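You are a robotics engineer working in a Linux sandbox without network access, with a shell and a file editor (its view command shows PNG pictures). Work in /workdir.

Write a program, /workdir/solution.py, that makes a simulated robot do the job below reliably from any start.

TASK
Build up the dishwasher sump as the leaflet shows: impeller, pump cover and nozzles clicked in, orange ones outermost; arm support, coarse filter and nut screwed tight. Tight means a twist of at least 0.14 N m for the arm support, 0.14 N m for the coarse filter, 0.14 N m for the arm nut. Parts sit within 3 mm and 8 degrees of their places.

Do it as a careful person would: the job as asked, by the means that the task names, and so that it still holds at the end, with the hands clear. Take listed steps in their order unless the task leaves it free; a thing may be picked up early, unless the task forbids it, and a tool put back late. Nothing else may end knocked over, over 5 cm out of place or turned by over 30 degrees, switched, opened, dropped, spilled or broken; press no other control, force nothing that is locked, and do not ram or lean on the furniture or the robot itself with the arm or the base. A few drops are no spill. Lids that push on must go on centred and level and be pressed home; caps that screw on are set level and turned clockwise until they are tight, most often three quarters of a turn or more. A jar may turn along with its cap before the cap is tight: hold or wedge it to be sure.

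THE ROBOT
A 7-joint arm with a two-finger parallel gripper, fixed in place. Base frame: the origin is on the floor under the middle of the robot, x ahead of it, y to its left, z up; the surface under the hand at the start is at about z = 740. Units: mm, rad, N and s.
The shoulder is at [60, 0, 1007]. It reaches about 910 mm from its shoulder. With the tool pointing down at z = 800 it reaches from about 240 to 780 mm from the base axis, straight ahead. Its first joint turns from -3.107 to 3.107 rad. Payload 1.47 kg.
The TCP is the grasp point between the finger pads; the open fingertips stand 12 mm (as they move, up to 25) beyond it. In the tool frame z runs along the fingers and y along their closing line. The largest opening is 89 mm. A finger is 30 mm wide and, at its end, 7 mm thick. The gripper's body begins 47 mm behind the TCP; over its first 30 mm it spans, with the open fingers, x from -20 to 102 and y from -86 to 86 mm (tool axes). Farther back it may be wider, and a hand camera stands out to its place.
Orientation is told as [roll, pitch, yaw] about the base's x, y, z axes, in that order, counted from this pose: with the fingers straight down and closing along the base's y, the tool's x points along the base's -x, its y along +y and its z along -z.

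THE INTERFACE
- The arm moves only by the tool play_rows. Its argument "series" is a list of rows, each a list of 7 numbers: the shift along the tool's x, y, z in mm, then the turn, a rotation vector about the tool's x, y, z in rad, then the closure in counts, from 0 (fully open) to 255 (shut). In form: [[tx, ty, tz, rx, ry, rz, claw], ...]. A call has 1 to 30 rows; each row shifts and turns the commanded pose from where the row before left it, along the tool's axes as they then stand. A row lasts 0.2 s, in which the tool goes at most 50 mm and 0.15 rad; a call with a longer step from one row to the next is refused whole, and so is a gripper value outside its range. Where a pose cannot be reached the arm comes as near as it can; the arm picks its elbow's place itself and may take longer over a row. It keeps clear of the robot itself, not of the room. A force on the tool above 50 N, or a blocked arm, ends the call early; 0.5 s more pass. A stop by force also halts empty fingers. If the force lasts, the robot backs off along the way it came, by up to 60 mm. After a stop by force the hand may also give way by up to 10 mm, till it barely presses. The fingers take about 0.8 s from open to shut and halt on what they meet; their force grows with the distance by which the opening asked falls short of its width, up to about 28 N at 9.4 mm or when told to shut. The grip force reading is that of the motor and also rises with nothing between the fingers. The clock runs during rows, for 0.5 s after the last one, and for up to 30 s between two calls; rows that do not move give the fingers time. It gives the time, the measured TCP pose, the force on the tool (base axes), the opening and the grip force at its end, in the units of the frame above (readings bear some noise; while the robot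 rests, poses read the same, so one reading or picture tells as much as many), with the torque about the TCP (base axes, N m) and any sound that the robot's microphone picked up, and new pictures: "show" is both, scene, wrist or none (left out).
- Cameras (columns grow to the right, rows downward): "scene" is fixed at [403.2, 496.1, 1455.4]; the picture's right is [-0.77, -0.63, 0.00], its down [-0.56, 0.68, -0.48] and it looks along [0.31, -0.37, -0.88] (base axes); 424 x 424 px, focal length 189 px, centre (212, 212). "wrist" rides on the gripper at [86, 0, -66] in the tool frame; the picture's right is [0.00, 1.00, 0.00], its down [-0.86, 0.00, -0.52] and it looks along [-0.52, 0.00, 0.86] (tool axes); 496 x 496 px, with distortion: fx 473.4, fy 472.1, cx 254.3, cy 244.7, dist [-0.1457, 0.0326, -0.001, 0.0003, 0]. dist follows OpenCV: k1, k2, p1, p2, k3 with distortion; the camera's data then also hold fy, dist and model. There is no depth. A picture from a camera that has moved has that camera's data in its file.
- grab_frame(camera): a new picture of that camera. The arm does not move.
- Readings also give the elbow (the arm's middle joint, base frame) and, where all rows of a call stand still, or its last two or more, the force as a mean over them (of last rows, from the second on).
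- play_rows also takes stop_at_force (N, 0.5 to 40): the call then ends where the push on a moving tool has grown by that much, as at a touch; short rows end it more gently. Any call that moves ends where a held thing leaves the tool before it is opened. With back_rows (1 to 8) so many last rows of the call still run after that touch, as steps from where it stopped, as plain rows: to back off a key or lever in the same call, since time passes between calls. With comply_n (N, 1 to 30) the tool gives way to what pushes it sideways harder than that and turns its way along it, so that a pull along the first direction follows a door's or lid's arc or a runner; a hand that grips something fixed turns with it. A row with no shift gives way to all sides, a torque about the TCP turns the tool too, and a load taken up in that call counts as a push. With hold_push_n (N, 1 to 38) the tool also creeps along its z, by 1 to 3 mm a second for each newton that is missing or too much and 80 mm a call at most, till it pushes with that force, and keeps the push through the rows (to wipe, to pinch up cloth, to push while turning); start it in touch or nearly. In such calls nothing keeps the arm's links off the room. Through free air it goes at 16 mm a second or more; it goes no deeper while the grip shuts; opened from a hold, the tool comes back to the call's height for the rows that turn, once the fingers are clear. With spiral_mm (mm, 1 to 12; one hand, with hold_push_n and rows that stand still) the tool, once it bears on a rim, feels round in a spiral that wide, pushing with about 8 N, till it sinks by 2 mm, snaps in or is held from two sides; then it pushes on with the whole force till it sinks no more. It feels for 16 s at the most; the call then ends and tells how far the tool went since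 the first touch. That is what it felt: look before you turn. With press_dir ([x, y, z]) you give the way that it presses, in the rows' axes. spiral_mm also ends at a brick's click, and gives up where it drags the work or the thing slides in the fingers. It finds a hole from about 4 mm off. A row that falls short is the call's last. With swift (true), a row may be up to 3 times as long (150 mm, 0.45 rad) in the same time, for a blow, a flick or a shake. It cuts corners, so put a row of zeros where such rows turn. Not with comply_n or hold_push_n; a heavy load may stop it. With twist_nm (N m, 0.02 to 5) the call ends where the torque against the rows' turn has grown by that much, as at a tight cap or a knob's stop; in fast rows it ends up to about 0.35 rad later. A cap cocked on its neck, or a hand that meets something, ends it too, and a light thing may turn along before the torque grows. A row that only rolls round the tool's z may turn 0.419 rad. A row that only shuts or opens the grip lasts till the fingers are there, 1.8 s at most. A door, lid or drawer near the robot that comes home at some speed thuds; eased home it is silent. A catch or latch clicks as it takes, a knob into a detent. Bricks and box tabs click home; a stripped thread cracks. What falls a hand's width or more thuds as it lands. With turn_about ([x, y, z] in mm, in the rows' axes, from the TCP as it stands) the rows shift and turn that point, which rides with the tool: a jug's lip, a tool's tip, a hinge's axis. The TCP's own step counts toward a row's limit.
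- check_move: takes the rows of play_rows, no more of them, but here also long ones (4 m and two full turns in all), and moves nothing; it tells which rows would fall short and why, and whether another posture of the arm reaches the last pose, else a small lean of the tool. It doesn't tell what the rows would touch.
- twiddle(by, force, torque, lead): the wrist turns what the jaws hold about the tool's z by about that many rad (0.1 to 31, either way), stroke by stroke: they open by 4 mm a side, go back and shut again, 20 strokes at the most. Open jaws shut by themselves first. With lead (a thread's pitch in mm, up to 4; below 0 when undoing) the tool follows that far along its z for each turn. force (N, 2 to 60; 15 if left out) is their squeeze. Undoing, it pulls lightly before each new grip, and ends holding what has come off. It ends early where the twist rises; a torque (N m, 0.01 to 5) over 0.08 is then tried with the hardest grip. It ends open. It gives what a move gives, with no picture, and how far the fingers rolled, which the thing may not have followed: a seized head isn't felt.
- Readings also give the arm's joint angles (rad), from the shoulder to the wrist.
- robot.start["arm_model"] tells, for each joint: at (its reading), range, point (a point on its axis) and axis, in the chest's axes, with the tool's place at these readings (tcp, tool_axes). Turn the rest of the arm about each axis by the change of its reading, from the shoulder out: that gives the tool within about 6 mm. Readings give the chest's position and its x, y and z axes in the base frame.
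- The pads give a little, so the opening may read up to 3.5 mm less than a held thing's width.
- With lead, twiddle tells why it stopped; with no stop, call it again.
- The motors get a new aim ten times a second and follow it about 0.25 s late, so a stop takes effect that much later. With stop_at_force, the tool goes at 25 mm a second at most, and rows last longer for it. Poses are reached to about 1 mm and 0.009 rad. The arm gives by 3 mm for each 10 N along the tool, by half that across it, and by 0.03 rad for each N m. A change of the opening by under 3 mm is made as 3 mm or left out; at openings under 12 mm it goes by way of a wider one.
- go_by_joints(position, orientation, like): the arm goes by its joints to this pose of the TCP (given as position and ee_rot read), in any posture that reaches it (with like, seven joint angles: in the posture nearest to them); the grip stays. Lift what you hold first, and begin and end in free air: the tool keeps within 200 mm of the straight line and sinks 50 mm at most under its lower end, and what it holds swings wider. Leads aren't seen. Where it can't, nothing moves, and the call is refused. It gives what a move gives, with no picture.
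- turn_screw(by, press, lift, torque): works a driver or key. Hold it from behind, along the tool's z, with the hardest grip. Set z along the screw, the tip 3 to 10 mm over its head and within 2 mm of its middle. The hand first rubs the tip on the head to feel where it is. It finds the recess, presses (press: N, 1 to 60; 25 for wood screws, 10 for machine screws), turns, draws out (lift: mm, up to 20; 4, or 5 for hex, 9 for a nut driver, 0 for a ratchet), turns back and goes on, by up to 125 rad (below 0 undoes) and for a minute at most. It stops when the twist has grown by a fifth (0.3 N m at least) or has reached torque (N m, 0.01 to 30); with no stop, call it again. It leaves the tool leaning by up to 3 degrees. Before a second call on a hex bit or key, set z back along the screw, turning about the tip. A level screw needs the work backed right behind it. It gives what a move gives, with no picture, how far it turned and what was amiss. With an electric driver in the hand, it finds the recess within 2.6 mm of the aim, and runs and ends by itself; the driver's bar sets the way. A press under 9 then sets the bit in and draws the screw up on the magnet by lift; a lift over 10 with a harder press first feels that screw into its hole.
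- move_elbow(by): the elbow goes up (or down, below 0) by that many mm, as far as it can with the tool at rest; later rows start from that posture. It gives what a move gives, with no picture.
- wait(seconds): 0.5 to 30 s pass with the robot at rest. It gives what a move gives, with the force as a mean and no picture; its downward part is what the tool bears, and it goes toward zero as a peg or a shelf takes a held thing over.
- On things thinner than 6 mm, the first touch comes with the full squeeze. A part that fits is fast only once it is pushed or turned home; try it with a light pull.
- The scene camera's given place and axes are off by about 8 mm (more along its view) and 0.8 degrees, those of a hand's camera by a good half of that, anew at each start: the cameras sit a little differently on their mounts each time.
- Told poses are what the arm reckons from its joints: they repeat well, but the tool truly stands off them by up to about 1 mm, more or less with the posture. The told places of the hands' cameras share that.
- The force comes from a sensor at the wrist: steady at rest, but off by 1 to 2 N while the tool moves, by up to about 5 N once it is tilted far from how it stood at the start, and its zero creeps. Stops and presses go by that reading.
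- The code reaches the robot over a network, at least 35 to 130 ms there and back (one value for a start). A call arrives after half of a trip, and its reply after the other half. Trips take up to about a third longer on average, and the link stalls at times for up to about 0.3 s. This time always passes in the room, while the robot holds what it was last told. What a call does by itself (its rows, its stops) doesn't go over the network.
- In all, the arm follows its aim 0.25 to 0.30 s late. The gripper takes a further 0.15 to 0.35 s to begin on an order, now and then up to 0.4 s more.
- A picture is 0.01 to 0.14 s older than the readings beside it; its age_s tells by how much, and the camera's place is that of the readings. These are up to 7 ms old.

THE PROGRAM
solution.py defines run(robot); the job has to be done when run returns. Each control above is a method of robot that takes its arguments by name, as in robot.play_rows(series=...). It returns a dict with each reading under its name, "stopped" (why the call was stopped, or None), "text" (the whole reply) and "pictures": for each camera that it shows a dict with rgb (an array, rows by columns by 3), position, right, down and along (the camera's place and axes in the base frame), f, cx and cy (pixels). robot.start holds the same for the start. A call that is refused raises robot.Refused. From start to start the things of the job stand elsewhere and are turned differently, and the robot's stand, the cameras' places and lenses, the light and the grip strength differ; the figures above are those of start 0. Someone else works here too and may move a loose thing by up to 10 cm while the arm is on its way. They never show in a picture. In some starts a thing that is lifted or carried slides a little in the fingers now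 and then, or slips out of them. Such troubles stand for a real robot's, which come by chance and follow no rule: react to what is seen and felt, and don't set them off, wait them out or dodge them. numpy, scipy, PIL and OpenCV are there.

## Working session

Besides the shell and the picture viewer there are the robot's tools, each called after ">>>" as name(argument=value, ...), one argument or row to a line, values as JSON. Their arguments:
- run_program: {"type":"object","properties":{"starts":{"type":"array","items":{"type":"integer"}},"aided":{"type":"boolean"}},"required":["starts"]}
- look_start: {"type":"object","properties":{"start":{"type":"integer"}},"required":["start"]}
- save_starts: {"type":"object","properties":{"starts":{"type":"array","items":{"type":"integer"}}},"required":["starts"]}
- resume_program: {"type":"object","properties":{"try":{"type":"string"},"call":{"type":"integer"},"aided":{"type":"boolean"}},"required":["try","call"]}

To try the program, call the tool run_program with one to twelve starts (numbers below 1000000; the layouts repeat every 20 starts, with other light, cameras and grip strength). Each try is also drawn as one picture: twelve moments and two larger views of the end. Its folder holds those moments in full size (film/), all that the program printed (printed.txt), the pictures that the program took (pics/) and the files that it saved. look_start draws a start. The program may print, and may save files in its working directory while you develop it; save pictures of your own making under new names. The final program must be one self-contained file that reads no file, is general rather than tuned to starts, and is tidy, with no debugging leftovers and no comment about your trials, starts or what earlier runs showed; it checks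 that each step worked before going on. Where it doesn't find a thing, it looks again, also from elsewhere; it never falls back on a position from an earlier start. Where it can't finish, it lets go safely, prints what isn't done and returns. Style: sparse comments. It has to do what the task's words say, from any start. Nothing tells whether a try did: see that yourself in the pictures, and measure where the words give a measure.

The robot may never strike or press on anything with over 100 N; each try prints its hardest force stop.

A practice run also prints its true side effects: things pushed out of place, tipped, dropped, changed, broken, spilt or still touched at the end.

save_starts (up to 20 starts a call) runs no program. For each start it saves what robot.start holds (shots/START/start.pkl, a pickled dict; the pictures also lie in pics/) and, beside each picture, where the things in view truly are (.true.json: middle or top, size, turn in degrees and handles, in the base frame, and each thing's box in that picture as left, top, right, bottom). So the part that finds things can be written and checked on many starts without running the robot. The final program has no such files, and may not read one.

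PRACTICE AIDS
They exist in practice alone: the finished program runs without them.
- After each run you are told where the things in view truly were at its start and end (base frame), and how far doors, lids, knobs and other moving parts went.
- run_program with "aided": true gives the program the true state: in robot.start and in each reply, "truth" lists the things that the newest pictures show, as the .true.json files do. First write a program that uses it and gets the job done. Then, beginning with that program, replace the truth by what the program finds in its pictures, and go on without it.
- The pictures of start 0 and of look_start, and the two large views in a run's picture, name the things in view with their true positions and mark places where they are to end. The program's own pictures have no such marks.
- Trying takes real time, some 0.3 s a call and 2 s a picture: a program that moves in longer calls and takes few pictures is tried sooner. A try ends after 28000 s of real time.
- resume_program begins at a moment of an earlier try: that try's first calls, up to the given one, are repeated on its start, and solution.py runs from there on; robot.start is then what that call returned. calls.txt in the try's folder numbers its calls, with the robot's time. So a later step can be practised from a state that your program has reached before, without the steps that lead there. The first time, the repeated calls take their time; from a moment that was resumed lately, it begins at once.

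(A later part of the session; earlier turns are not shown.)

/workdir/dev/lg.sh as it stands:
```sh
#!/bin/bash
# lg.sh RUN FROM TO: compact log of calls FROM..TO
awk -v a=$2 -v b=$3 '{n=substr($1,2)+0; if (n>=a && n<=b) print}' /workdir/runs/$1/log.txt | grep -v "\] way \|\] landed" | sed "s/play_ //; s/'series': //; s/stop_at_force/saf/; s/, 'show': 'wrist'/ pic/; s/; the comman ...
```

```bash
cd /workdir/dev; cat src/g_work.py
```

```text
THINGS = [name for name in SHAPES if not name.endswith(' nozzle')] + ['blue nozzle'] * 4 + ['orange nozzle'] * 2


class Barred(Trouble):
    """There is no free way to a pose."""


class Bench:
    """The robot at its table: it gets about, and keeps track of where things are."""

    def __init__(self, robot):
        self.arm, self.eye = Arm(robot), Eye()
        self.chain, self.level = self.arm.chain, TABLE
        self.held = self.chart = self.wood = None
        self.shunned, self.last_seen = [], {}

    def named(self, name):
        return [body for body in self.eye.bodies if body.name == name]

    def forget(self, body):
        self.eye.bodies.remove(body)
        self.last_seen[body.name] = body.middle

    def space(self, *without):
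        return Space([body for body in self.eye.bodies if body not in (self.held, *without)], self.chain, self.level)

    def planner(self, body):
        return Planner(body, self.space(body), self.chart, self.shunned)

    def look(self, reply=None):
        if not (reply and reply.get('pictures')):
            reply = self.arm.play([], 1, show='wrist')
        return View(reply['pictures']['wrist'], self.arm.pose, self.arm.width, self.eye)

    def ways(self, goal):
        """Lists of polar waypoints from here to the goal, short ones first."""
        here, there = self.chain.polar(self.arm.aim), self.chain.polar(goal)
        yield here, there
        top = min(max(here[2], there[2]), self.level + 330)
        for rise, pull in (0, 0), (30, 0), (70, 0), (30, 50), (120, 0), (70, 110), (130, 110), (0, 200), (200, 200):
            up, over = (np.r_[end[0] + np.clip(470 - end[0], -pull, pull), end[1], top + rise, end[3:]] for end in (here, there))
            yield from ((here, over, there), (here, up, there), (here, up, over, there))
            if pull > 100:
                yield here, up, up * [1, 1, 1, 0, 0, 1], over * [1, 1, 1, 0, 0, 1], over, there

    def travel(self, *goals):
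        """Takes the tool to the first of the goals that a free way leads to; gives its number and the view from there."""
        load = self.held and self.held.local.out(self.held.shape.skin[::4])
        space = self.space()
        goals = [(i, goal) for i, goal in enumerate(goals) if self.chain.solve(goal) is not None]
        for attempt in range(2 * bool(goals)):
            if attempt:
                self.unwind(space, load)
            for i, goal, way in ((i, goal, way) for i, goal in goals for way in self.ways(goal)):
                legs = [self.chain.arc(a, b) for a, b in zip(way, way[1:]) if np.abs(a - b).max() > 1e-6]
                poses = [self.arm.aim] + sum(legs, [])
                if space.passable(poses, self.arm.width, load) and space.reachable(poses[2::2], self.arm.q):
                    log('way', len(way), way[1][2], self.arm.q)  #dev
                    reply = self.check(self.arm.follow(sum((leg[1::2] + leg[-1:] for leg in legs), []), 1, show='wrist'))
                    if norm(self.arm.pose.p - goal.p) < 6 and norm(rotvec(self.arm.pose.R.T @ goal.R)) < 0.04:
                        log('landed', self.arm.pose.p - self.arm.aim.p)  #dev
                        self.arm.settle()
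                        return i, self.look(reply)
                    break
        raise Barred('the way is barred')

    def unwind(self, space, load):
        """Brings the arm to a plain posture high above the table."""
        log('unwind', self.arm.q)  #dev
        here = self.chain.polar(self.arm.pose)
        for rise, pull in (250, 200), (180, 100), (100, 0):
            up = np.r_[here[0] + np.clip(470 - here[0], -pull, pull), here[1], min(here[2] + rise, self.level + 380), here[3:]]
            poses = [self.arm.aim] + self.chain.arc(here, up)
            if space.passable(poses, self.arm.width, load):
                self.check(self.arm.follow(poses[2::2]))
                break
        plain = self.chain.solve(self.chain.placed(np.r_[470, here[1], self.level + 340, 0, 0, np.clip(here[5], -2, 2)]))
        shares = np.linspace(0, 1, 25)[:, None]
        for raised in (0, 0.3, 0.6):
            path = self.arm.q + shares * (plain - self.arm.q) + np.sin(np.pi * shares) * raised * np.array([0, -1, 0, -1, 0, 0, 0])
            tools = [self.chain.forward(q)[0] for q in path]
            if min(min(space.round_tool(tool, self.arm.width, load), space.round_links(q)) for tool, q in zip(tools, path)) > 20:
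                for hops in ([24], [12, 24], range(4, 25, 4))[bool(raised):]:
                    with contextlib.suppress(Refusal):
                        for i in hops:
                            self.check(self.arm.jump(tools[i], path[i]))
                        return

    @staticmethod
    def check(reply):
        if reply['stopped']:
            raise Trouble(f'a move was {reply["stopped"]}')
        return reply

    def views_from(self, choices):
        """A view for each list of poses that holds one within reach."""
        views = []
        for poses in choices:
            with contextlib.suppress(Barred):
                views.append(self.travel(*poses)[1])
        return views

    def over(self, reach, angle, height, lean):
        """The tool's pose for a picture from above a spot on the table."""
        R = hand(angle, lean)
        return Pose(self.chain.base + reach * flat(angle) + Z * (self.level + height) - R @ CAMERA.p, R)

    def survey(self, shift=0.0):
        """Pictures of the whole table."""
        rings = (430, 0.35, range(100, -60, -38)), (690, 0.543, range(-56, 110, 26))
        return self.views_from([self.over(reach, np.radians(angle + shift), 490, lean)]
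                               for reach, lean, angles in rings for angle in angles)

    def look_round(self, spot):
        """Pictures of the table round a spot, which the fingers leave free."""
        reach, angle = self.chain.polar(Pose(spot))[:2]
        return self.views_from([self.over(far, angle + aside / far, height, np.clip(0.45 + np.arctan((reach - far) / height), 0, 0.9))
                                for height, far in ((380, np.clip(reach, 400, 700)), (420, np.clip(reach, 480, 620)))]
                               for aside in (-45, 45))

    def look_closely(self, spot):
        """Pictures of a spot from three sides on which nothing hides it."""
        space, way = self.space(), bearing(spot - self.chain.base)
        sides = [[Pose(spot + Z * height, hand(way + angle)) for height in (105, 150, 200)] for angle in np.linspace(2.4, -2.4, 7)]
        sides = [[tool for tool in tools if space.round_hand(tool, self.arm.width) > 15
                  and space.round_points(np.linspace(spot, tool.out(CAMERA.p), 40)[4:]) > 4] for tools in sides]
        sides = [tools for tools in sides if tools]
        return self.views_from(sum(sides[first:first + 2], []) for first in range(0, len(sides), 2 + len(sides) // 7))

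    def calibrate(self, sump, survey):
        """Measures the sump from all round, and with it the camera's mount and the table's height."""
        way = bearing(sump.middle - self.chain.base)
        spot = self.chain.base + flat(way) * min(norm((sump.middle - self.chain.base)[:2]), 590) + Z * self.level
        views = self.views_from([Pose(spot + Z * height, hand(way + angle))] for height, angles in
                                ((290, (0,)), (250, (-1.6, 1.6)), (160, (2.4, 0.8, -0.8, -2.4))) for angle in angles)
        if len(views) < 4:
            return
        moves = np.array([slide(X, 25), slide(Y, 25), spin(Z, 0.15)])
        pose, _ = self.eye.fit(sump, views[:1], moves, fine=[slide(Z, 15)])
        pose, _ = self.eye.refine(sump, pose + Z * (self.level - pose.p[2]), views[:3], moves, 14, True)
        pose, _ = self.eye.refine(sump, pose, views, moves, 5, True)
        views += [view for view in survey if len(self.eye.outline(sump, pose, view)) > 200]
        sump.pose, share = self.eye.refine(sump, pose, views, np.array([*moves, slide(Z, 3)]), 3, True)
        log('calibrated', sump.pose.p, sump.pose.yaw, share, self.eye.mount.p, rotvec(self.eye.mount.R) * 200)  #dev
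        if share > 0.45:
            self.level, self.eye.calibrated = sump.pose.p[2], True

    def missing(self):
        names = list(THINGS)
        for body in self.eye.bodies:
            names.remove(body.name)
        return names

    def explore(self):
        """Finds the sump, and then all else."""
        self.arm.move(self.arm.pose + Z * max(0, self.level + 380 - self.arm.pose.p[2]), 45, 0)
        for shift in (0, 12, -9):
            self.eye.bodies, self.eye.mount = [], Pose()
            views = self.survey(shift)
            self.wood = table_tint(views)
            self.chart = Chart(views, self.wood, self.level)
            self.chart.find(self.eye, ['sump', 'leaflet'])
            for sump in self.named('sump'):
                self.calibrate(sump, views)
            if self.eye.calibrated:
                self.eye.bodies = self.named('sump')
                self.chart = Chart(views, self.wood, self.level)
                self.chart.find(self.eye, self.missing())
                log('missing', self.missing())  #dev
                return
        raise Trouble('the sump was not found')

    def on_table(self, name, views):
        """The thing, if the views show it on the table."""
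        found = views and Chart(views, self.wood, self.level, self.chart.table).find(self.eye, [name])
        log('search', name, len(views), found and found[0].middle)  #dev
        return found[0] if found else None

    def measure(self, body, view):
        """Fits a body that is at rest; tells whether it is there."""
        shape, poses = body.shape, [body.pose]
        if len(self.eye.outline(body, body.pose, view)) < 25:
            return True
        if shape.small:
            poses += shape.all_rests(body.middle, body.skin()[:, 2].min())
        fits = [self.eye.fit(body, [view], loose_moves(shape, pose, 7, min(12 / shape.radius, 0.45)), pose) for pose in poses]
        measured(fits)  #dev
        pose, share = max(fits, key=lambda fit: fit[1] + 0.08 * (fit is fits[0]))
        if shape.period and shape.radius < 70:
            pose, share = self.eye.fit(body, [view], [spin(pose.axis, shape.period / 2)], pose, loose_moves(shape, pose, 3, 0.1))
        report('measure', self, body, pose, share, view)  #dev
        if share > 0.3:
            body.pose = pose
        return share > 0.3


class Handler(Bench):
    """Picks parts up, measures them in the fingers and puts them down."""

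    @staticmethod
    def hover_distance(body, grasp):
        depth = fingertip(grasp.opening) - grasp.tool.into(body.shape.skin)[:, 2].min()
        return np.clip(depth + 16, 45, 80)

    def take(self, body, grasp):
        """Grips the body where it is; tells False if it has to be planned for anew."""
        before = self.origin = body.pose
        tool = before @ grasp.tool
        self.arm.grip(grasp.opening)
        self.shunned.append(tool)
        if not self.measure(body, self.travel(tool.back(self.hover_distance(body, grasp)))[1]):
            self.forget(body)
            return False
        if norm(body.pose.out(grasp.tool.p) - tool.p) > 5 or norm(rotvec(before.R.T @ body.pose.R)) > 0.12:
            self.shunned.pop()
            return False
        self.close_on(body, grasp)
        self.shunned.pop()
        probe(self, 'closed')  #dev
        return True

    def lift(self, by):
        self.check(self.arm.move(self.arm.pose + Z * by, 15, 0))

    def close_on(self, body, grasp):
        """Closes the fingers on the body; for a very low hold they first feel down to its foot."""
        tool, distance = body.pose @ grasp.tool, self.hover_distance(body, grasp)
        self.arm.move(tool.back(distance - 14), rest=0)
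        blocked = self.arm.move(tool, 10, stop_at_force=9)['stopped']
        if not blocked:
            if grasp.hold.high - grasp.hold.low < 4:
                self.arm.move(tool + Z * -5, 1, stop_at_force=2)
            self.arm.grip(0)
        if blocked or abs(self.arm.width + 0.5 - grasp.hold.width) > 3.5:
            self.arm.grip(grasp.opening)
            self.arm.move(tool.back(distance))
            raise Trouble(f'the fingers did not close on the {body.name}')
        self.held, self.grasp = body, grasp
        body.ride(self.arm)
        body.local = body.local + -body.local.out(Z * grasp.hold.high)[1] * Y

    def measure_load(self, view):
        """Fits the held body, which may have slid or turned between the pads; a small change is the likelier one."""
        body, (x, y, z) = self.held, self.arm.pose.R.T
        fine = [slide(y, 1)] + [spin(body.pose.axis, 0.03)] * bool(body.shape.period)
        tip = spin(y, 0.2) + slide(np.cross(y, body.middle - self.arm.pose.back(-15).p), 0.2)
        fits = []
        for moves in [slide(x, 2)], [slide(z, 9), tip], [slide(x, 7), slide(z, 9), spin(y, 0.2)]:
            pose, share = self.eye.fit(body, [view], moves, fine=fine)
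            report(('still', 'sunk', 'slid')[len(fits)], self, body, pose, share, view)  #dev
            shift = np.abs((pose.out(body.shape.middle) - body.middle) @ self.arm.pose.R)
            change = shift @ [0.03 if self.grasp.lean else 0.07, 0, 0.02] + 0.6 * between(pose.axis, body.pose.axis)
            fits.append((share - change, pose))
        log('load', [round(fit[0], 2) for fit in fits])  #dev
        body.pose = max(fits, key=lambda fit: fit[0])[1]

    def release(self, by=8):
        body, self.held = self.held, None
        body.ride(None)
        self.arm.grip(self.grasp.hold.opened(by))
        self.arm.move(self.arm.pose.back(self.hover_distance(body, self.grasp)), 15, 0)

    def put_down(self, *poses):
        """Sets the held body on the table in the first of the poses that it can be brought to."""
        body = self.held
        goals = [tipped(body.shape, self.grasp, pose) for pose in poses]
        i, view = self.travel(*((goal + Z * 35) @ body.local.inverse() for goal in goals))
        self.measure_load(view)
        tool = goals[i] @ body.local.inverse()
        self.check(self.arm.move(tool + Z * 12, rest=0))
        self.arm.move(tool + Z * -5, 3, stop_at_force=3)
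        log('put down', body.pose.p - poses[i].p)  #dev
        self.release(10)
        body.pose = poses[i]

    def holding(self):
        """Whether the fingers still hold their load; a lost one will be looked for."""
        if self.held:
            self.arm.play([], 3)
            if self.arm.width < self.grasp.hold.width - 5:
                self.held.ride(None)
                self.forget(self.held)
                log('LOST', self.held.name, self.held.middle)  #dev
                self.held = None
                self.arm.grip(self.grasp.opening)
        return bool(self.held)

    def set_aside(self):
        """Empties the hand: what it holds goes back where it came from, or to another bare place."""
        if self.holding():
            body = self.held
            self.arm.move(self.arm.pose + Z * np.clip(self.level + 170 - body.pose.p[2], 0, 110), 12, 0)
            planner, tilt = self.planner(body), min(body.shape.tilts, key=lambda tilt: abs(abs(self.grasp.lean) - tilt))
            self.put_down(*(pose for spot in planner.spots()[:5]
                            for _, pose in planner.rest_places(self.grasp, planner.rests(spot, tilt))[:1]), self.origin)
```

```bash
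cd /workdir/dev; cat src/h_job.py
```

```text
class Step(NamedTuple):
    """A part, its seat on its base and how far it goes in. From its catch on, it clicks in by force or is screwed."""
    part: str
    seat: tuple
    travel: float
    catch: float = 0.0
    force: float = 0.0
    pitch: float = 0.0
    base: str = 'sump'


STEPS = [
    Step('diverter disc', (*NECK, 36.2), 14),
    Step('check valve', (*DRAIN, 34.2), 8),
    Step('impeller', (*PUMP, 36.2), 11, 1.1, force=20),
    Step('pump cover', (*PUMP, 36.2), 18, 1.1, force=20),
    Step('arm support', (*NECK, 42.8), 11, 6, pitch=3),
    Step('filter screen', (0, 0, 66), 91),
    Step('fine filter', (*WELL, 4.4), 76),
    Step('coarse filter', (*WELL, 8), 83, 4, pitch=4),
    Step('bearing ring', (*NECK, 106), 51),
    Step('spray arm', (*NECK, 116), 41),
    *(Step('orange nozzle' if jet == JETS[-1] else 'blue nozzle', (side * jet, 0, 9), 7, 7, force=12, base='spray arm')
      for side in (-1, 1) for jet in JETS),
    Step('thrust washer', (*NECK, 136), 21),
    Step('arm nut', (*NECK, 144.3), 12.5, 7.7, pitch=1.25),
]
TIGHT = np.linspace(0.22, 0.165, 14)


class Job(Handler):
    """Goes through the leaflet's steps."""

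    def __init__(self, robot):
        super().__init__(robot)
        self.done = self.searches = 0

    @property
    def sump(self):
        return self.named('sump')[0]

    def seats(self, step):
        period = SHAPES[step.part].period if not step.pitch else 0
        place = self.named(step.base)[0].pose.out(np.array(step.seat, float))
        return [Pose(place, turn(Z * (self.sump.pose.yaw + angle))) for angle in np.arange(0, 6.2, period or np.pi / 12)]

    def seat_under(self, body, step):
        """The seat, if the part already stands in it."""
        seat = min(self.seats(step), key=lambda seat: abs(wrap(seat.yaw - body.pose.yaw)))
        turned = body.shape.period and not step.pitch and abs(wrap(seat.yaw - body.pose.yaw)) > 0.08
        x, y, z = body.pose.p - seat.p
        return seat if np.hypot(x, y) < 2.5 and z < step.catch + 2.5 and body.pose.axis[2] > 0.995 and not turned else None

    def in_sump(self, step):
        """The part, if it has fallen on to the sump or close beside it."""
        sides = (0, 80, 0), (-110, 0, 0), (0, -80, 0), (110, 0, 0)
        views = [view for side in sides for view in self.look_round(self.sump.pose.out(np.array(side)))]
        if not views:
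            return None
        self.fit_sump(views[0])
        if any(body.carrier for body in self.named('spray arm')):
            self.fit_spray_arm(views[-1])
        self.arm.grip(OPEN)
        scan, seat = Scan(self.eye, self.wood, step.part), self.seats(step)[0]
        fits = [scan.over_seat(seat, step, self.look_closely(seat.p + Z * scan.shape.height) + views)]
        for spot in scan.spots(self.sump, views) if scan.shape.radius < 40 else []:
            if fits[-1][1] < 0.57:
                fits.append(scan.at_spot(spot, self.look_closely(spot) or views))
        scan.body.pose, merit = max(fits, key=lambda fit: fit[1])
        scan_done(self, scan, fits, views)  #dev
        if merit < 0.48:
            return None
        self.eye.bodies.append(scan.body)
        return scan.body

    def search(self, step):
        """Looks for a part round its last place, in the sump and all over the table; after false finds it begins further on."""
        near = self.last_seen.pop(step.part, None)
        ways = [lambda: self.on_table(step.part, self.survey(13)), lambda: self.on_table(step.part, self.survey(-6))]
        ways.insert(int(near is None or norm((near - self.sump.middle)[:2]) > 250), lambda: self.in_sump(step))
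        if near is not None:
            ways.insert(0, lambda: self.on_table(step.part, self.look_round(near)))
        first, self.searches = self.searches // 3, self.searches + 1
        for way in ways[first:] + ways[:first]:
            if body := way():
                return body
        raise Trouble(f'the {step.part} was not found')

    def choose(self, step):
        """A loose part for the step, a grasp on it, and the pose on the table where it first has to go, if any."""
        parts = sorted((body for body in self.named(step.part) if body.carrier is None),
                       key=lambda body: norm(body.middle - self.arm.pose.p))
        if step.part in self.last_seen or not parts:
            parts.insert(0, self.search(step))
        for body in parts:
            if not step.catch and self.seat_under(body, step):
                return body, None, None
            if route := self.planner(body).route(self.seats(step)):
                log('route', body.name, body.middle, route[0].hold, np.degrees(route[0].lean), route[0].cost, route[1] and route[1].p)  #dev
                return body, *route
        raise Trouble(f'there is no way to take the {step.part}')

    def fit_sump(self, view):
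        """Measures the sump, which may have crept; tells whether it is there."""
        sump = self.sump
        if len(self.eye.outline(sump, sump.pose, view)) < 60:
            log('sump hidden')  #dev
            return True
        for reach, least in (1.2, 0.6), (5, 0.5), (14, 0.42):
            pose, share = self.eye.fit(sump, [view], [slide(X, reach), slide(Y, reach), spin(Z, reach / 120)])
            report('base', self, sump, pose, share, view)  #dev
            if share > least:
                sump.pose = pose
                return True
        return False

    def find_sump(self):
        """Finds the sump after it was moved; what is mounted in it goes along."""
        sump = self.sump
        mounted = [body for body in self.eye.bodies if body.carrier not in (None, self.arm)]
        self.eye.bodies = [body for body in self.eye.bodies if body not in (sump, *mounted)]
        try:
            found = self.on_table('sump', self.look_round(sump.middle)) or self.on_table('sump', self.survey(13))
            if found:
                self.eye.bodies.remove(found)
                sump.pose = found.pose
        finally:
            self.eye.bodies += [sump, *mounted]

    def fit_spray_arm(self, view):
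        """Measures how the spray arm has turned and tipped on its spindle."""
        body = self.named('spray arm')[0]
        tip, shifts = spin(body.pose.R[:, 1], 0.05), [slide(X, 1), slide(Y, 1)]
        for moves, fine, least in (([spin(Z, 0.12), tip], shifts, 0.5), ([spin(Z, 0.1), *np.multiply(shifts, 5)], [tip], 0.5),
                                   ([spin(Z, 1.5), tip], shifts, 0.35)):
            pose, share = self.eye.fit(body, [view], moves, fine=[*fine, slide(Z, 0.7)])
            report('base', self, body, pose, share, view)  #dev
            if share > least:
                body.pose = pose
                return
        raise Trouble('the spray arm is not where it should be')

    def bring(self, body, step):
        """Takes the held part over its seat and measures both; gives the seat."""
        base = self.named(step.base)[0]
        for _ in range(3):
            places = self.planner(body).places(self.grasp, self.seats(step), 0.5 * bool(step.pitch))
            seats = [seat for _, seat in places[:4]]
            i, view = self.travel(*((seat + Z * (step.travel + 25)) @ body.local.inverse() for seat in seats))
            local = base.pose.inverse() @ seats[i]
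            self.measure_load(view)
            if self.fit_sump(view):
                if step.base == 'spray arm':
                    self.fit_spray_arm(view)
                return base.pose @ local
            self.find_sump()
        raise Trouble('the sump is not where it should be')

    def lower(self, body, goal, step):
        """Lets the part down until it bears at the goal; it feels for the opening if it lands on a rim."""
        tool = goal @ body.local.inverse()
        self.check(self.arm.move(tool + Z * (step.travel - step.catch + 6), 10, 0))
        for attempt in range(3):
            if attempt:
                self.arm.play([], 5, hold_push_n=9, spiral_mm=4, press_dir=(-Z @ self.arm.pose.R).tolist())
                tool = self.arm.pose + Z * min(goal.p[2] - body.pose.p[2], 0)
            touched = self.arm.move(tool + Z * -5, 4, stop_at_force=4)['stopped']
            log('contact', body.pose.p - goal.p)  #dev
            if not touched or not self.holding():
                break
            if body.pose.p[2] < goal.p[2] + 1.6 or self.slid_to(body, goal):
                return
        raise Trouble(f'the {body.name} did not go in')

    def slid_to(self, body, goal):
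        """Whether the part, having slid in the fingers, is at the goal although the hand is not."""
        view, moves = self.look(), [slide(X, 1.2), slide(Y, 1.2)]
        here = self.eye.fit(body, [view], moves)
        there = self.eye.fit(body, [view], moves, goal)
        report('here', self, body, *here, view)  #dev
        report('there', self, body, *there, view)  #dev
        if there[1] > max(here[1] + 0.1, 0.4):
            body.pose = there[0]
            return True
        return False

    def slide_in(self, body, seat):
        """Lands a nozzle beside its hole and slides it there, as a touch on the rim would set the spray arm spinning."""
        outward = flat(bearing(seat.p - self.named('spray arm')[0].pose.p))
        tool = seat @ body.local.inverse() + 8 * outward
        self.check(self.arm.move(tool + Z * 12, 10, 1))
        if not self.arm.move(tool + Z * -12, 3, stop_at_force=3)['stopped'] or not self.holding():
            raise Trouble(f'the {body.name} did not meet the spray arm')
        log('contact', body.pose.p - seat.p)  #dev
        self.arm.move(self.arm.pose + (seat.p - outward - body.pose.p) * [1, 1, 0], 1.2, 1)
        log('slid', body.pose.p - seat.p)  #dev

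    def push(self, force):
        """Pushes down, leaning inward as the arm gives outward; tells whether a snap was heard."""
        way = 0.13 * flat(bearing(self.chain.base - self.arm.pose.p)) - Z
        self.arm.move(self.arm.pose + 30 * way, 1.2, 0, stop_at_force=force)
        return 'snap' in self.arm.heard

    def press(self, body, step):
        """Pushes the part, harder and harder, until it snaps in."""
        if not any(self.push(step.force * share) for share in (0.5, 0.7, 1, 1.4)):
            raise Trouble(f'the {body.name} did not click in')

    def wind(self, seat, angle, pitch, **options):
        """Turns clockwise round the seat and down along its thread, with a light push."""
        start = self.arm.aim + Z * (self.arm.pose.p[2] - self.arm.aim.p[2] - 1.8)
        angles = np.linspace(0, angle, int(angle / 0.08) + 2)[1:]
        poses = [start.turned(turn(-Z * a), seat.p) + Z * (-pitch * a / (2 * np.pi)) for a in angles]
        stopped = self.arm.follow(poses, 0, **options)['stopped']
        if self.arm.width < self.grasp.hold.width - 5:
            raise Trouble(f'the fingers lost the {self.held.name}')
        return stopped

    def screw(self, body, seat, step):
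        """Turns the part, stroke by stroke, until it is tight; less twist will do once the sump turns along."""
        self.arm.play([], 2)
        slack = self.arm.twist
        for _ in range(int(8 + 5 * step.catch / step.pitch)):
            if self.arm.q[6] > 2.3:
                self.regrip(body, seat)
            stopped = self.wind(seat, min(2.4 - self.arm.q[6], 2.3), step.pitch, twist_nm=0.12)
            log('screw', self.arm.q[6], body.pose.p - seat.p, self.arm.twist - slack)  #dev
            for tight in TIGHT if stopped or self.arm.twist > slack + 0.1 else []:
                self.wind(seat, 0.04, step.pitch)
                log('tighten', self.arm.q[6], body.pose.p - seat.p, self.arm.twist - slack)  #dev
                if self.arm.twist > slack + tight:
                    return
        raise Trouble(f'the {body.name} did not get tight')

    def regrip(self, body, seat):
        """Lets go of the part, turns back and takes it again, centred on its seat."""
        keyed = bool(body.shape.period)
        back = np.pi if keyed else 4.3
        body.ride(None)
        body.pose = Pose([*seat.p[:2], max(body.pose.p[2], seat.p[2])], turn(Z * body.pose.yaw))
        tool = Pose(body.pose.out(self.grasp.tool.p), turn(Z * back) @ swing(self.arm.pose.axis, -Z) @ self.arm.pose.R)
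        self.arm.grip(self.grasp.hold.opened(46 if keyed else 10))
        self.arm.move(Pose(tool.p, self.arm.pose.R), rest=0)
        self.arm.play(np.tile([0, 0, 0, 0, 0, -back / 12], (12, 1)), 1)
        self.arm.settle()
        self.arm.move(tool, rest=1)
        self.arm.grip(0)
        body.ride(self.arm)
        probe(self, 'regrip')  #dev

    def insert(self, body, step):
        """Brings the held part to its seat, as far as the catch; gives the seat."""
        seat = self.bring(body, step)
        if step.base == 'sump':
            self.lower(body, seat + Z * step.catch, step)
        elif abs(self.jet_angle(step)) < 0.45:
            self.slide_in(body, seat)
        else:
            raise Trouble('the spray arm has turned away')
        return seat

    def fasten(self, body, seat, step):
        """Presses or screws the held part home, if it needs that, and lets go. A part on its thread is never pulled at."""
        if step.force:
            self.press(body, step)
        if step.pitch:
            try:
                self.screw(body, seat, step)
            except Trouble:
                self.release()
                self.forget(body)
                raise
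            seat = seat.turned(turn(Z * (body.pose.yaw - seat.yaw)), seat.p)
        log('in', body.pose.p - seat.p)  #dev
        self.release()
        body.pose = seat
        self.mount(body, step)

    def mount(self, body, step):
        """Counts the part as built in, once it has clicked or is seen in its seat."""
        if not step.force:
            view = self.look()
            spins = [spin(Z, 0.05)] * bool(body.shape.period)
            pose, share = self.eye.fit(body, [view], [slide(X, 1.5), slide(Y, 1.5), slide(Z, 1.5), *spins])
            report('seated', self, body, pose, share, view)  #dev
            if share < 0.33:
                self.forget(body)
                raise Trouble(f'the {body.name} is not in its seat')
            if body.shape.period > np.pi and abs(wrap(pose.yaw - body.pose.yaw)) > 0.1:
                body.pose = pose
                raise Trouble(f'the {body.name} has turned in its seat')
        body.fast = bool(step.pitch)
        body.ride(self.named(step.base)[0])

    def turn_spray_arm(self, yaw):
        """Turns the spray arm on its spindle."""
        body = self.named('spray arm')[0]
        space = self.space(body, *(other for other in self.eye.bodies if other.carrier is body))
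        angle = wrap(yaw - body.pose.yaw)
        for grasp, by in itertools.product(self.planner(body).grasps((0,)), (angle, angle - np.sign(angle) * 2 * np.pi)):
            tool = body.pose @ grasp.tool
            poses = [tool.turned(turn(Z * a), body.pose.p) for a in np.linspace(0, by, 28)]
            tips = np.vstack([pose.out(grasp.tool.into(np.outer([-156, 156], X) + 25 * Z)) for pose in poses])
            if (space.reachable(poses, self.chain.solve(tool)) and space.round_points(tips) > 12
                    and min(space.round_hand(pose, grasp.opening) for pose in poses) > 2):
                break
        else:
            raise Trouble('there is no room to turn the spray arm')
        self.arm.grip(grasp.opening)
        view = self.travel(tool.back(self.hover_distance(body, grasp)))[1]
        self.fit_sump(view)
        self.fit_spray_arm(view)
        self.close_on(body, grasp)
        by += wrap(yaw - body.pose.yaw - by)
        self.arm.follow([self.arm.aim.turned(turn(Z * a), body.pose.p) for a in np.linspace(0, by, int(abs(by) / 0.1) + 2)[1:]])
        self.release()
        body.ride(self.sump)

    def jet_angle(self, step):
        """How far the spray arm has to turn for the nozzle's hole to lie over the sump, where it can be pressed on."""
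        return wrap(self.sump.pose.yaw + np.pi * (step.seat[0] > 0) - self.named('spray arm')[0].pose.yaw)

    def bring_jet_round(self, step):
        body = self.named('spray arm')[0]
        if not any(other.carrier is body for other in self.eye.bodies):
            body.pose = body.pose.turned(turn(Z * np.pi * round(self.jet_angle(step) / np.pi)), body.middle)
        if abs(self.jet_angle(step)) > 0.3:
            self.turn_spray_arm(body.pose.yaw + self.jet_angle(step))

    def carry_out(self, step):
        """Gets the part into the fingers the right way up, by way of the table if need be, and builds it in."""
        if step.base == 'spray arm':
            self.bring_jet_round(step)
        for _ in range(8):
            body, grasp, rest = self.choose(step)
            seat, self.arm.heard = self.seat_under(body, step), ''
            if grasp is None:
                body.pose = seat
                return body.ride(self.sump)
            if not self.take(body, grasp):
                continue
            if seat and not rest:
                return self.fasten(body, seat, step)
            self.lift(40 + step.travel * (norm((body.middle - self.seats(step)[0].p)[:2]) < 25))
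            if not rest:
                return self.fasten(body, self.insert(body, step), step)
            self.put_down(rest)
        raise Trouble(f'the {step.part} could not be taken up')

    def finish(self):
        """Sets the spray arm along the sump, and takes the hand away."""
        body = self.named('spray arm')[0]
        self.arm.move(self.arm.pose + Z * 60, rest=0)
        self.fit_spray_arm(self.look())
        if abs(wrap(body.pose.yaw - self.sump.pose.yaw, np.pi)) > 0.06:
            self.turn_spray_arm(body.pose.yaw + wrap(self.sump.pose.yaw - body.pose.yaw, np.pi))
        self.arm.move(self.arm.pose + Z * (self.level + 330 - self.arm.pose.p[2]))

    def persist(self, action, *arguments):
        """Tries an action several times, each time from an empty hand."""
        for tries_left in reversed(range(4)):
            try:
                self.set_aside()
                return action(*arguments)
            except Trouble as trouble:
                log('TROUBLE', trouble)  #dev
                if not tries_left:
                    raise

    def work(self):
        self.explore()
        while self.done < len(STEPS):
            checkpoint(self)  #dev
            self.persist(self.carry_out, STEPS[self.done])
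            self.done, self.searches = self.done + 1, 0
        checkpoint(self)  #dev
        self.persist(self.finish)

    def give_up(self, trouble):
        with contextlib.suppress(Trouble):
            self.set_aside()
        self.arm.grip(OPEN)
        self.arm.move(self.arm.pose + Z * 80)
        print(f'Stopped, as {trouble}. Not done:', ', '.join(step.part for step in STEPS[self.done:]) or 'the last check')


def run(robot):
    robot = patched(robot)  #dev
    job = Job(robot)
    resume(job)  #dev
    try:
        job.work()
    except Trouble as trouble:
        job.give_up(trouble)
```

View /workdir/runs/030_start158/film.png

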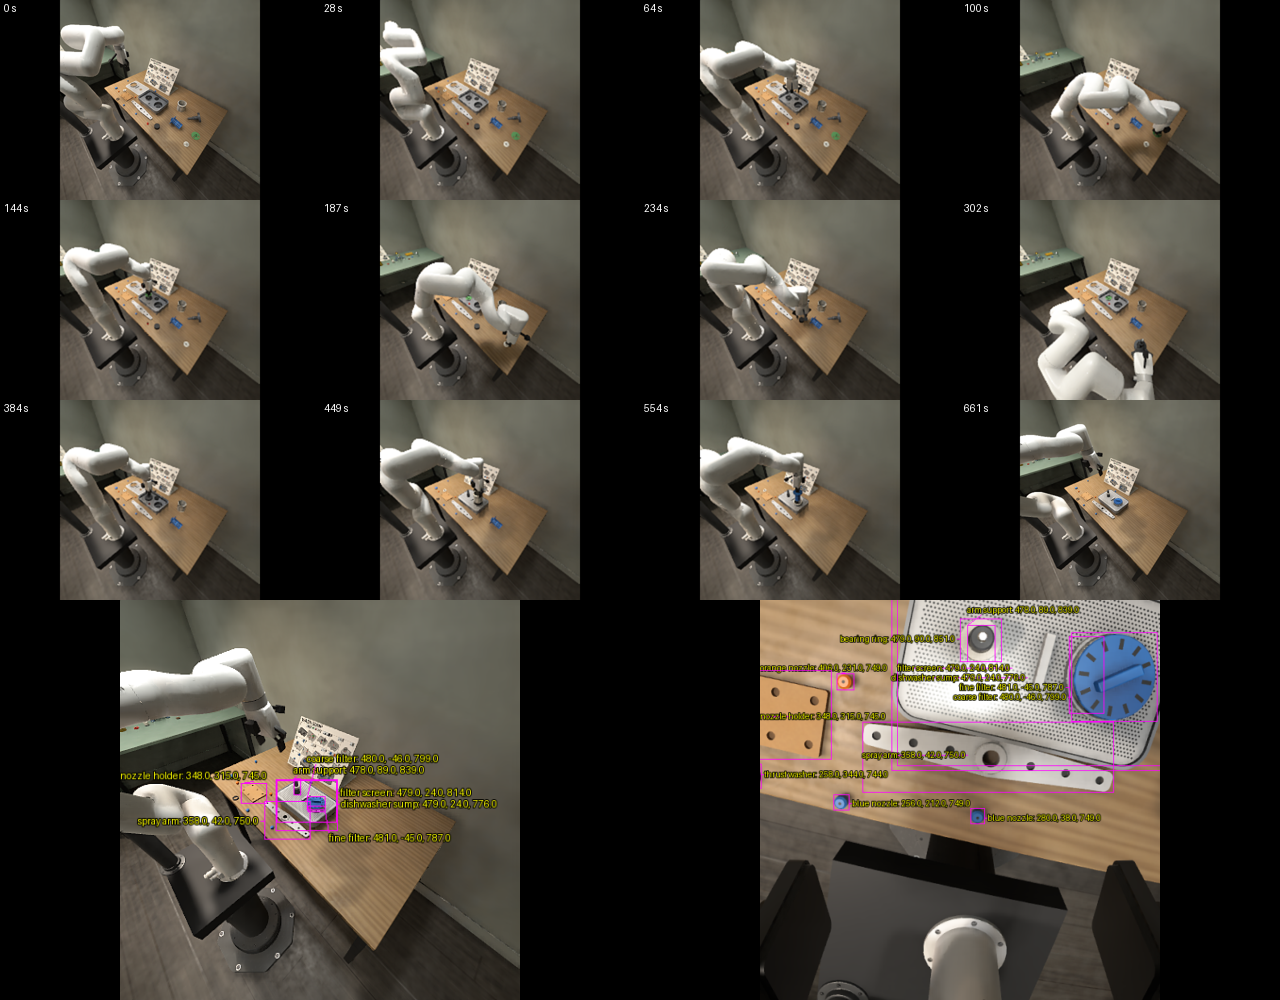

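```bash
cd /workdir; for d in runs/030_start15[359] runs/030_start16[14]; do grep -A22 "=== STEP 9" $d/log.txt | grep -E "route|F \[" | cut -c1-170 | sed -n '1p;7,12p'; echo; done; bash dev/lg.sh 030_start161 22 34 | cut -c1-230; echo; bash dev/lg.sh 030_start167 352 364 | cut -c1-230
```

```text
[251 641] route spray arm [365.67  88.66 750.34] Hold(width=48, low=2, high=16, across=1.5707963267948966) 0.0 1.1356497901504155 None
[257 653]    . play_ {'series': 3} p [366.3, 88.8, 804.6] F [-0.4  0.  -1. ] T [0.01, -0.06, 0.01] w 47.9   
[258 656]    . play_ {'series': 12, 'show': 'wrist'} p [578.4, 143.3, 946.4] F [ 0.4  0.3 -1. ] T [0.04, -0.06, 0.01] w 47.9   
[259 658]    . play_ {'series': 2} p [578.7, 142.2, 927.1] F [-0.3 -0.4 -0.6] T [0.06, -0.04, 0.01] w 47.9   
[260 661]    . play_ {'series': 15, 'stop_at_force': 4} p [579.2, 142.1, 881.0] F [-0.4  0.   0.9] T [0.0, 0.0, 0.02] w 47.9 STOP in row 14: the force on the tool chan  
[261 662]    . play_ {'series': 3} p [579.2, 142.1, 881.0] F [-0.3 -0.   0.6] T [0.01, 0.0, 0.01] w 47.9   

[235 570] route spray arm [484.29 150.67 747.83] Hold(width=48, low=2, high=16, across=1.5707963267948966) 0.0 1.1162133882748964 None
[241 583]    . play_ {'series': 3} p [484.2, 150.8, 803.7] F [ 0.5  1.1 -1.7] T [-0.19, 0.06, 0.01] w 48.0   
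[242 586]    . play_ {'series': 12, 'show': 'wrist'} p [648.4, 81.1, 945.0] F [ 0.7  0.6 -1.5] T [-0.16, 0.03, 0.0] w 48.0   
[243 587]    . play_ {'series': 2} p [648.5, 81.5, 925.8] F [ 0.1  1.4 -1.4] T [-0.24, 0.01, 0.01] w 48.0   
[244 591]    . play_ {'series': 15, 'stop_at_force': 4} p [648.8, 81.3, 879.2] F [-0.3  1.   0.1] T [-0.16, 0.02, 0.01] w 48.0 STOP in row 14: the force on the tool chan 
[245 592]    . play_ {'series': 3} p [648.9, 81.3, 879.2] F [-0.3  1.   0. ] T [-0.18, 0.02, 0.01] w 48.0   

[226 544] route spray arm [348.77  46.94 750.36] Hold(width=48, low=2, high=16, across=1.5707963267948966) -20.0 1.414112788723747 None
[232 558]    . play_ {'series': 3} p [348.4, 47.1, 807.1] F [-0.7  0.1 -1.7] T [-0.05, -0.08, 0.06] w 47.9   
[233 565]    . play_ {'series': 30, 'show': 'wrist'} p [554.8, -31.7, 949.9] F [-0.   0.4 -1.4] T [-0.05, 0.02, -0.01] w 47.9   
[234 567]    . play_ {'series': 2} p [555.3, -33.7, 933.5] F [ 0.1  0.4 -1.3] T [-0.05, 0.03, -0.01] w 47.9   
[235 570]    . play_ {'series': 16, 'stop_at_force': 4} p [554.3, -31.9, 896.4] F [-0.1  2.7 -0.3] T [0.01, 0.04, -0.01] w 47.9 STOP in row 12: the force on the tool chan
[236 571]    . play_ {'series': 3} p [554.6, -32.0, 896.4] F [-1.2  3.4  0.2] T [0.01, 0.03, 0.0] w 47.9   

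[232 589] route spray arm [295.17  -2.02 749.88] Hold(width=48, low=2, high=16, across=1.5707963267948966) -20.0 2.984204040821911 None
[238 602]    . play_ {'series': 3} p [295.4, -1.5, 807.6] F [ 0.2 -0.2 -1.5] T [0.05, 0.03, 0.0] w 48.0   
[239 605]    . play_ {'series': 12, 'show': 'wrist'} p [513.6, -36.2, 950.2] F [ 0.9 -0.6 -1.5] T [0.06, -0.01, 0.0] w 48.0   
[240 607]    . play_ {'series': 2} p [513.0, -37.2, 930.3] F [ 0.1 -0.4 -1.2] T [0.07, 0.02, 0.01] w 48.0   
[241 608]    . play_ {'series': 15, 'stop_at_force': 4} p [512.7, -37.1, 911.6] F [0.  1.2 0.4] T [0.11, -0.02, 0.0] w 48.0 STOP in row 7: the force on the tool chang  
[242 610]    . play_ {'series': 3} p [512.7, -37.1, 911.6] F [-0.   1.2  0.2] T [0.08, -0.03, -0.01] w 48.0   

[229 524] route spray arm [343.77 271.46 749.78] Hold(width=39, low=16.8, high=20, across=None) 0.0 4.10890129667885 [680.31 105.42 739.78]
[235 540]    . play_ {'series': 1} p [343.8, 271.3, 780.0] F [ 0.3 -0.2  3.7] T [0.02, 0.11, 0.02] w 39.9   
[236 541]    . play_ {'series': 3} p [343.6, 270.9, 820.4] F [ 0.4  0.  -1. ] T [0.0, 0.08, 0.0] w 39.9   
[237 548]    . play_ {'series': 30} p [679.1, 104.5, 940.4] F [ 0.1 -0.1 -0.8] T [-0.01, 0.02, 0.01] w 39.9   
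[238 550]    . play_ {'series': 5, 'show': 'wrist'} p [678.3, 104.7, 815.5] F [ 0.6 -0.2 -1.2] T [-0.02, 0.03, 0.01] w 39.9   
[239 551]    . play_ {'series': 1} p [678.9, 105.4, 793.0] F [-0.3 -0.2 -0.1] T [0.02, -0.03, 0.01] w 39.9   
[240 553]    . play_ {'series': 8, 'stop_at_force': 3} p [679.6, 104.9, 780.5] F [ 0.1 -0.7  0.4] T [0.07, 0.03, -0.01] w 39.9 STOP in row 7: the force on the tool chang 

[22 92] . {1} p [520.4, 32.3, 899.4] F [0.1 0.2 0.1] T [-0.04, 0.04, 0.01] w 32.4 
[23 95] . {12 pic} p [377.0, -210.0, 815.4] F [ 0.4 -0.2 -0.2] T [-0.02, 0.0, 0.01] w 32.4 
[23 95] measure #1 diverter disc share 0.75 tool [-0.99 -0.22 -0. ] rot [-0. -0. 0.29] ERR [ 0.27 -0.21 -0.12] tilt 0.0/0.0 yaw 97.0/97.0
[24 96] . {1} p [379.2, -210.9, 800.4] F [ 0.4 -0.2 0.2] T [0.02, 0.06, 0.01] w 32.4 
[25 98] . {6, 'saf': 9} p [379.5, -210.5, 770.1] F [ 0. -0. -0.] T [0.0, 0.01, 0.0] w 32.4 
[26 99] . {1} p [379.5, -210.5, 770.0] F [ 0.1 -0. 0. ] T [0.0, 0.0, 0.01] w 18.0 
[27 100] . {3} p [379.3, -210.6, 809.1] F [ 0.2 -0.1 -0.3] T [0.01, 0.05, 0.0] w 18.0 
[28 107] . {29 pic} p [513.8, -36.4, 845.4] F [ 0.2 -0.1 -0.3] T [-0.01, -0.02, 0.0] w 18.0 
[28 107] still #2 diverter disc share 0.55 tool [-0.35 0.22 0. ] rot [0. 0. 0.] ERR [-0.31 -0.77 -0.72] tilt 0.3/0.0 yaw -92.6/-93.0
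[28 107] sunk #3 diverter disc share 0.71 tool [-0.01 0.24 -0.7 ] rot [-0. -0.11 -0.15] ERR [-0.05 -0.56 -0.02] tilt 0.2/0.0 yaw -92.5/-93.0
[28 107] slid #4 diverter disc share 0.72 tool [ 0.2 0.27 -0.96] rot [-0. -0.01 -0.17] ERR [ 0.12 -0.44 0.24] tilt 0.3/0.0 yaw -92.5/-93.0
[28 107] load [np.float64(0.52), np.float64(0.69), np.float64(0.69)]
[28 107] base #5 sump share 0.57 tool [-0.3 0.21 -0. ] rot [ 0. -0. -0.] ERR [-0.51 -0.56 0.38] tilt 0.0/0.0 yaw -92.4/-93.0
[28 107] base #6 sump share 0.57 tool [-0.3 0.21 -0. ] rot [ 0. -0. -0.] ERR [-0.51 -0.56 0.38] tilt 0.0/0.0 yaw -92.4/-93.0
[29 109] . {2} p [512.8, -36.3, 825.7] F [ 0.1 -0.1 0. ] T [0.01, 0.02, 0.01] w 15.9 
[30 109] . {9, 'saf': 4} p [513.5, -35.6, 824.7] F [ 0.1 -0.1 0.3] T [0.02, 0.02, 0.0] w 0.0 STOP in row 1: the held thing left the tool
[30 109] contact [-0.08 0.79 19.2 ]
[31 111] . {3} p [513.6, -35.7, 824.8] F [ 0. -0.1 0.2] T [0.02, 0.03, 0.01] w 0.0 
[31 111] LOST diverter disc [513.72 -35.83 803.38]
[32 112] . {1} p [513.6, -35.7, 824.8] F [ 0. -0.2 0.2] T [0.02, 0.0, 0.01] w 32.1 
[32 112] TROUBLE the diverter disc did not go in
[33 115] . {10 pic} p [459.5, -71.8, 1022.7] F [-0.1 -0.1 0.2] T [0.01, 0.04, 0.01] w 32.1 
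[34 116] . {4 pic} p [465.9, 8.4, 1022.7] F [0.2 0.4 0.2] T [0.02, 0.05, 0.02] w 32.1 
[34 116] search diverter disc 2 []

[352 854] . {3} p [478.9, 142.5, 813.5] F [ 0.8 -0.1 -0.2] T [0.01, 0.13, 0.01] w 16.8 
[353 858] . {15 pic} p [644.2, 175.4, 930.3] F [ 0.7 -0.3 0. ] T [0.07, 0.1, 0.0] w 16.8 
[353 858] still #108 orange nozzle share 0.78 tool [-0.5 -0.13 0. ] rot [0. 0. 0.] ERR [-0.04 0.37 -0.16] tilt 0.3/1.0 yaw 75.2/131.0
[353 858] sunk #109 orange nozzle share 0.82 tool [ 0.04 -0.14 -0.53] rot [-0. 0.26 -0. ] ERR [0.49 0.53 0.37] tilt 0.4/1.0 yaw 75.2/131.0
[353 858] slid #110 orange nozzle share 0.81 tool [ 0.05 -0.14 -0.54] rot [0. 0.26 0. ] ERR [0.49 0.53 0.38] tilt 0.4/1.0 yaw 75.2/131.0
[353 858] load [np.float64(0.74), np.float64(0.8), np.float64(0.79)]
[353 858] base #111 sump share 0.76 tool [-0.2 0.04 0. ] rot [ 0. -0. 0.01] ERR [ 0.15 -0.15 0.19] tilt 0.0/0.0 yaw -90.1/-90.0
[353 858] base #112 spray arm share 0.70 tool [ 0.16 -0.31 0.03] rot [-0.07 -0.01 -0.58] ERR [ 0. 0.39 -0.06] tilt 0.1/0.0 yaw -87.8/-88.0
[354 860] . {4} p [643.5, 181.7, 910.7] F [ 0.6 -0.3 0.1] T [0.06, 0.11, 0.0] w 16.8 
[355 861] . {11, 'saf': 3} p [643.7, 181.4, 899.6] F [ 0.6 -0.5 0.6] T [0.09, 0.1, 0.0] w 16.8 STOP in row 6: 
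[356 863] . {3} p [643.0, 182.2, 899.4] F [ 0.5 -0.6 0.4] T [0.08, 0.08, 0.01] w 16.8 
[356 863] contact [-0.75 8.02 0.72]
[357 865] . {8} p [643.4, 174.0, 899.9] F [0.6 0. 1.7] T [0.08, 0.08, 0.0] w 16.8 
[357 865] slid [-0.37 -0.11 1.22]
[358 866] . {25, 'saf': 6.0} p [643.6, 173.8, 899.9] F [ 0.3 -0.3 1.5] T [0.07, 0.09, 0.0] w 16.8 STOP in row 6: 
[359 869] . {26, 'saf': 8.399999999999999} p [643.8, 173.8, 899.9] F [ 0.5 -0.4 1.1] T [0.07, 0.09, 0.01] w 16.8 STOP in row 8: 
[360 871] . {26, 'saf': 12} p [644.1, 173.9, 899.6] F [ 0.3 -0.4 1. ] T [0.07, 0.07, 0.01] w 16.8 STOP in row 10: the force on the tool chan 
[361 874] . {26, 'saf': 16.799999999999997} p [644.0, 173.6, 899.6] F [ 0.2 -0.5 1.2] T [0.07, 0.08, 0.0] w 16.8 STOP in row 13: the force on the tool chan 
[361 874] TROUBLE the orange nozzle did not click in
[362 876] . {3} p [642.7, 173.7, 900.1] F [ 0.7 -0.7 0.8] T [0.08, 0.1, 0.0] w 16.8 
[363 877] . {4} p [642.1, 174.0, 943.0] F [ 0.5 -0.2 -0.2] T [0.04, 0.07, 0.0] w 16.8 
[364 881] . {15 pic} p [479.0, 142.2, 808.3] F [ 0.8 0.3 -0.7] T [0.06, 0.07, 0.0] w 16.8 
[364 881] still #113 orange nozzle share 0.57 tool [ 0.8 -0.39 0. ] rot [0. 0. 0.] ERR [-0.58 1.19 0.36] tilt 0.6/3.0 yaw 140.0/-164.0
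[364 881] sunk #114 orange nozzle share 0.70 tool [-0.41 -0.36 1.01] rot [ 0. -2.65 0. ] ERR [-0.78 -0.02 -0.63] tilt 2.9/3.0 yaw 140.0/-164.0
[364 881] slid #115 orange nozzle share 0.76 tool [ 0.5 -0.41 0.04] rot [ 0. -2.87 0. ] ERR [-0.65 0.9 0.33] tilt 3.1/3.0 yaw 140.0/-164.0
[364 881] load [np.float64(0.51), np.float64(0.62), np.float64(0.69)]
```

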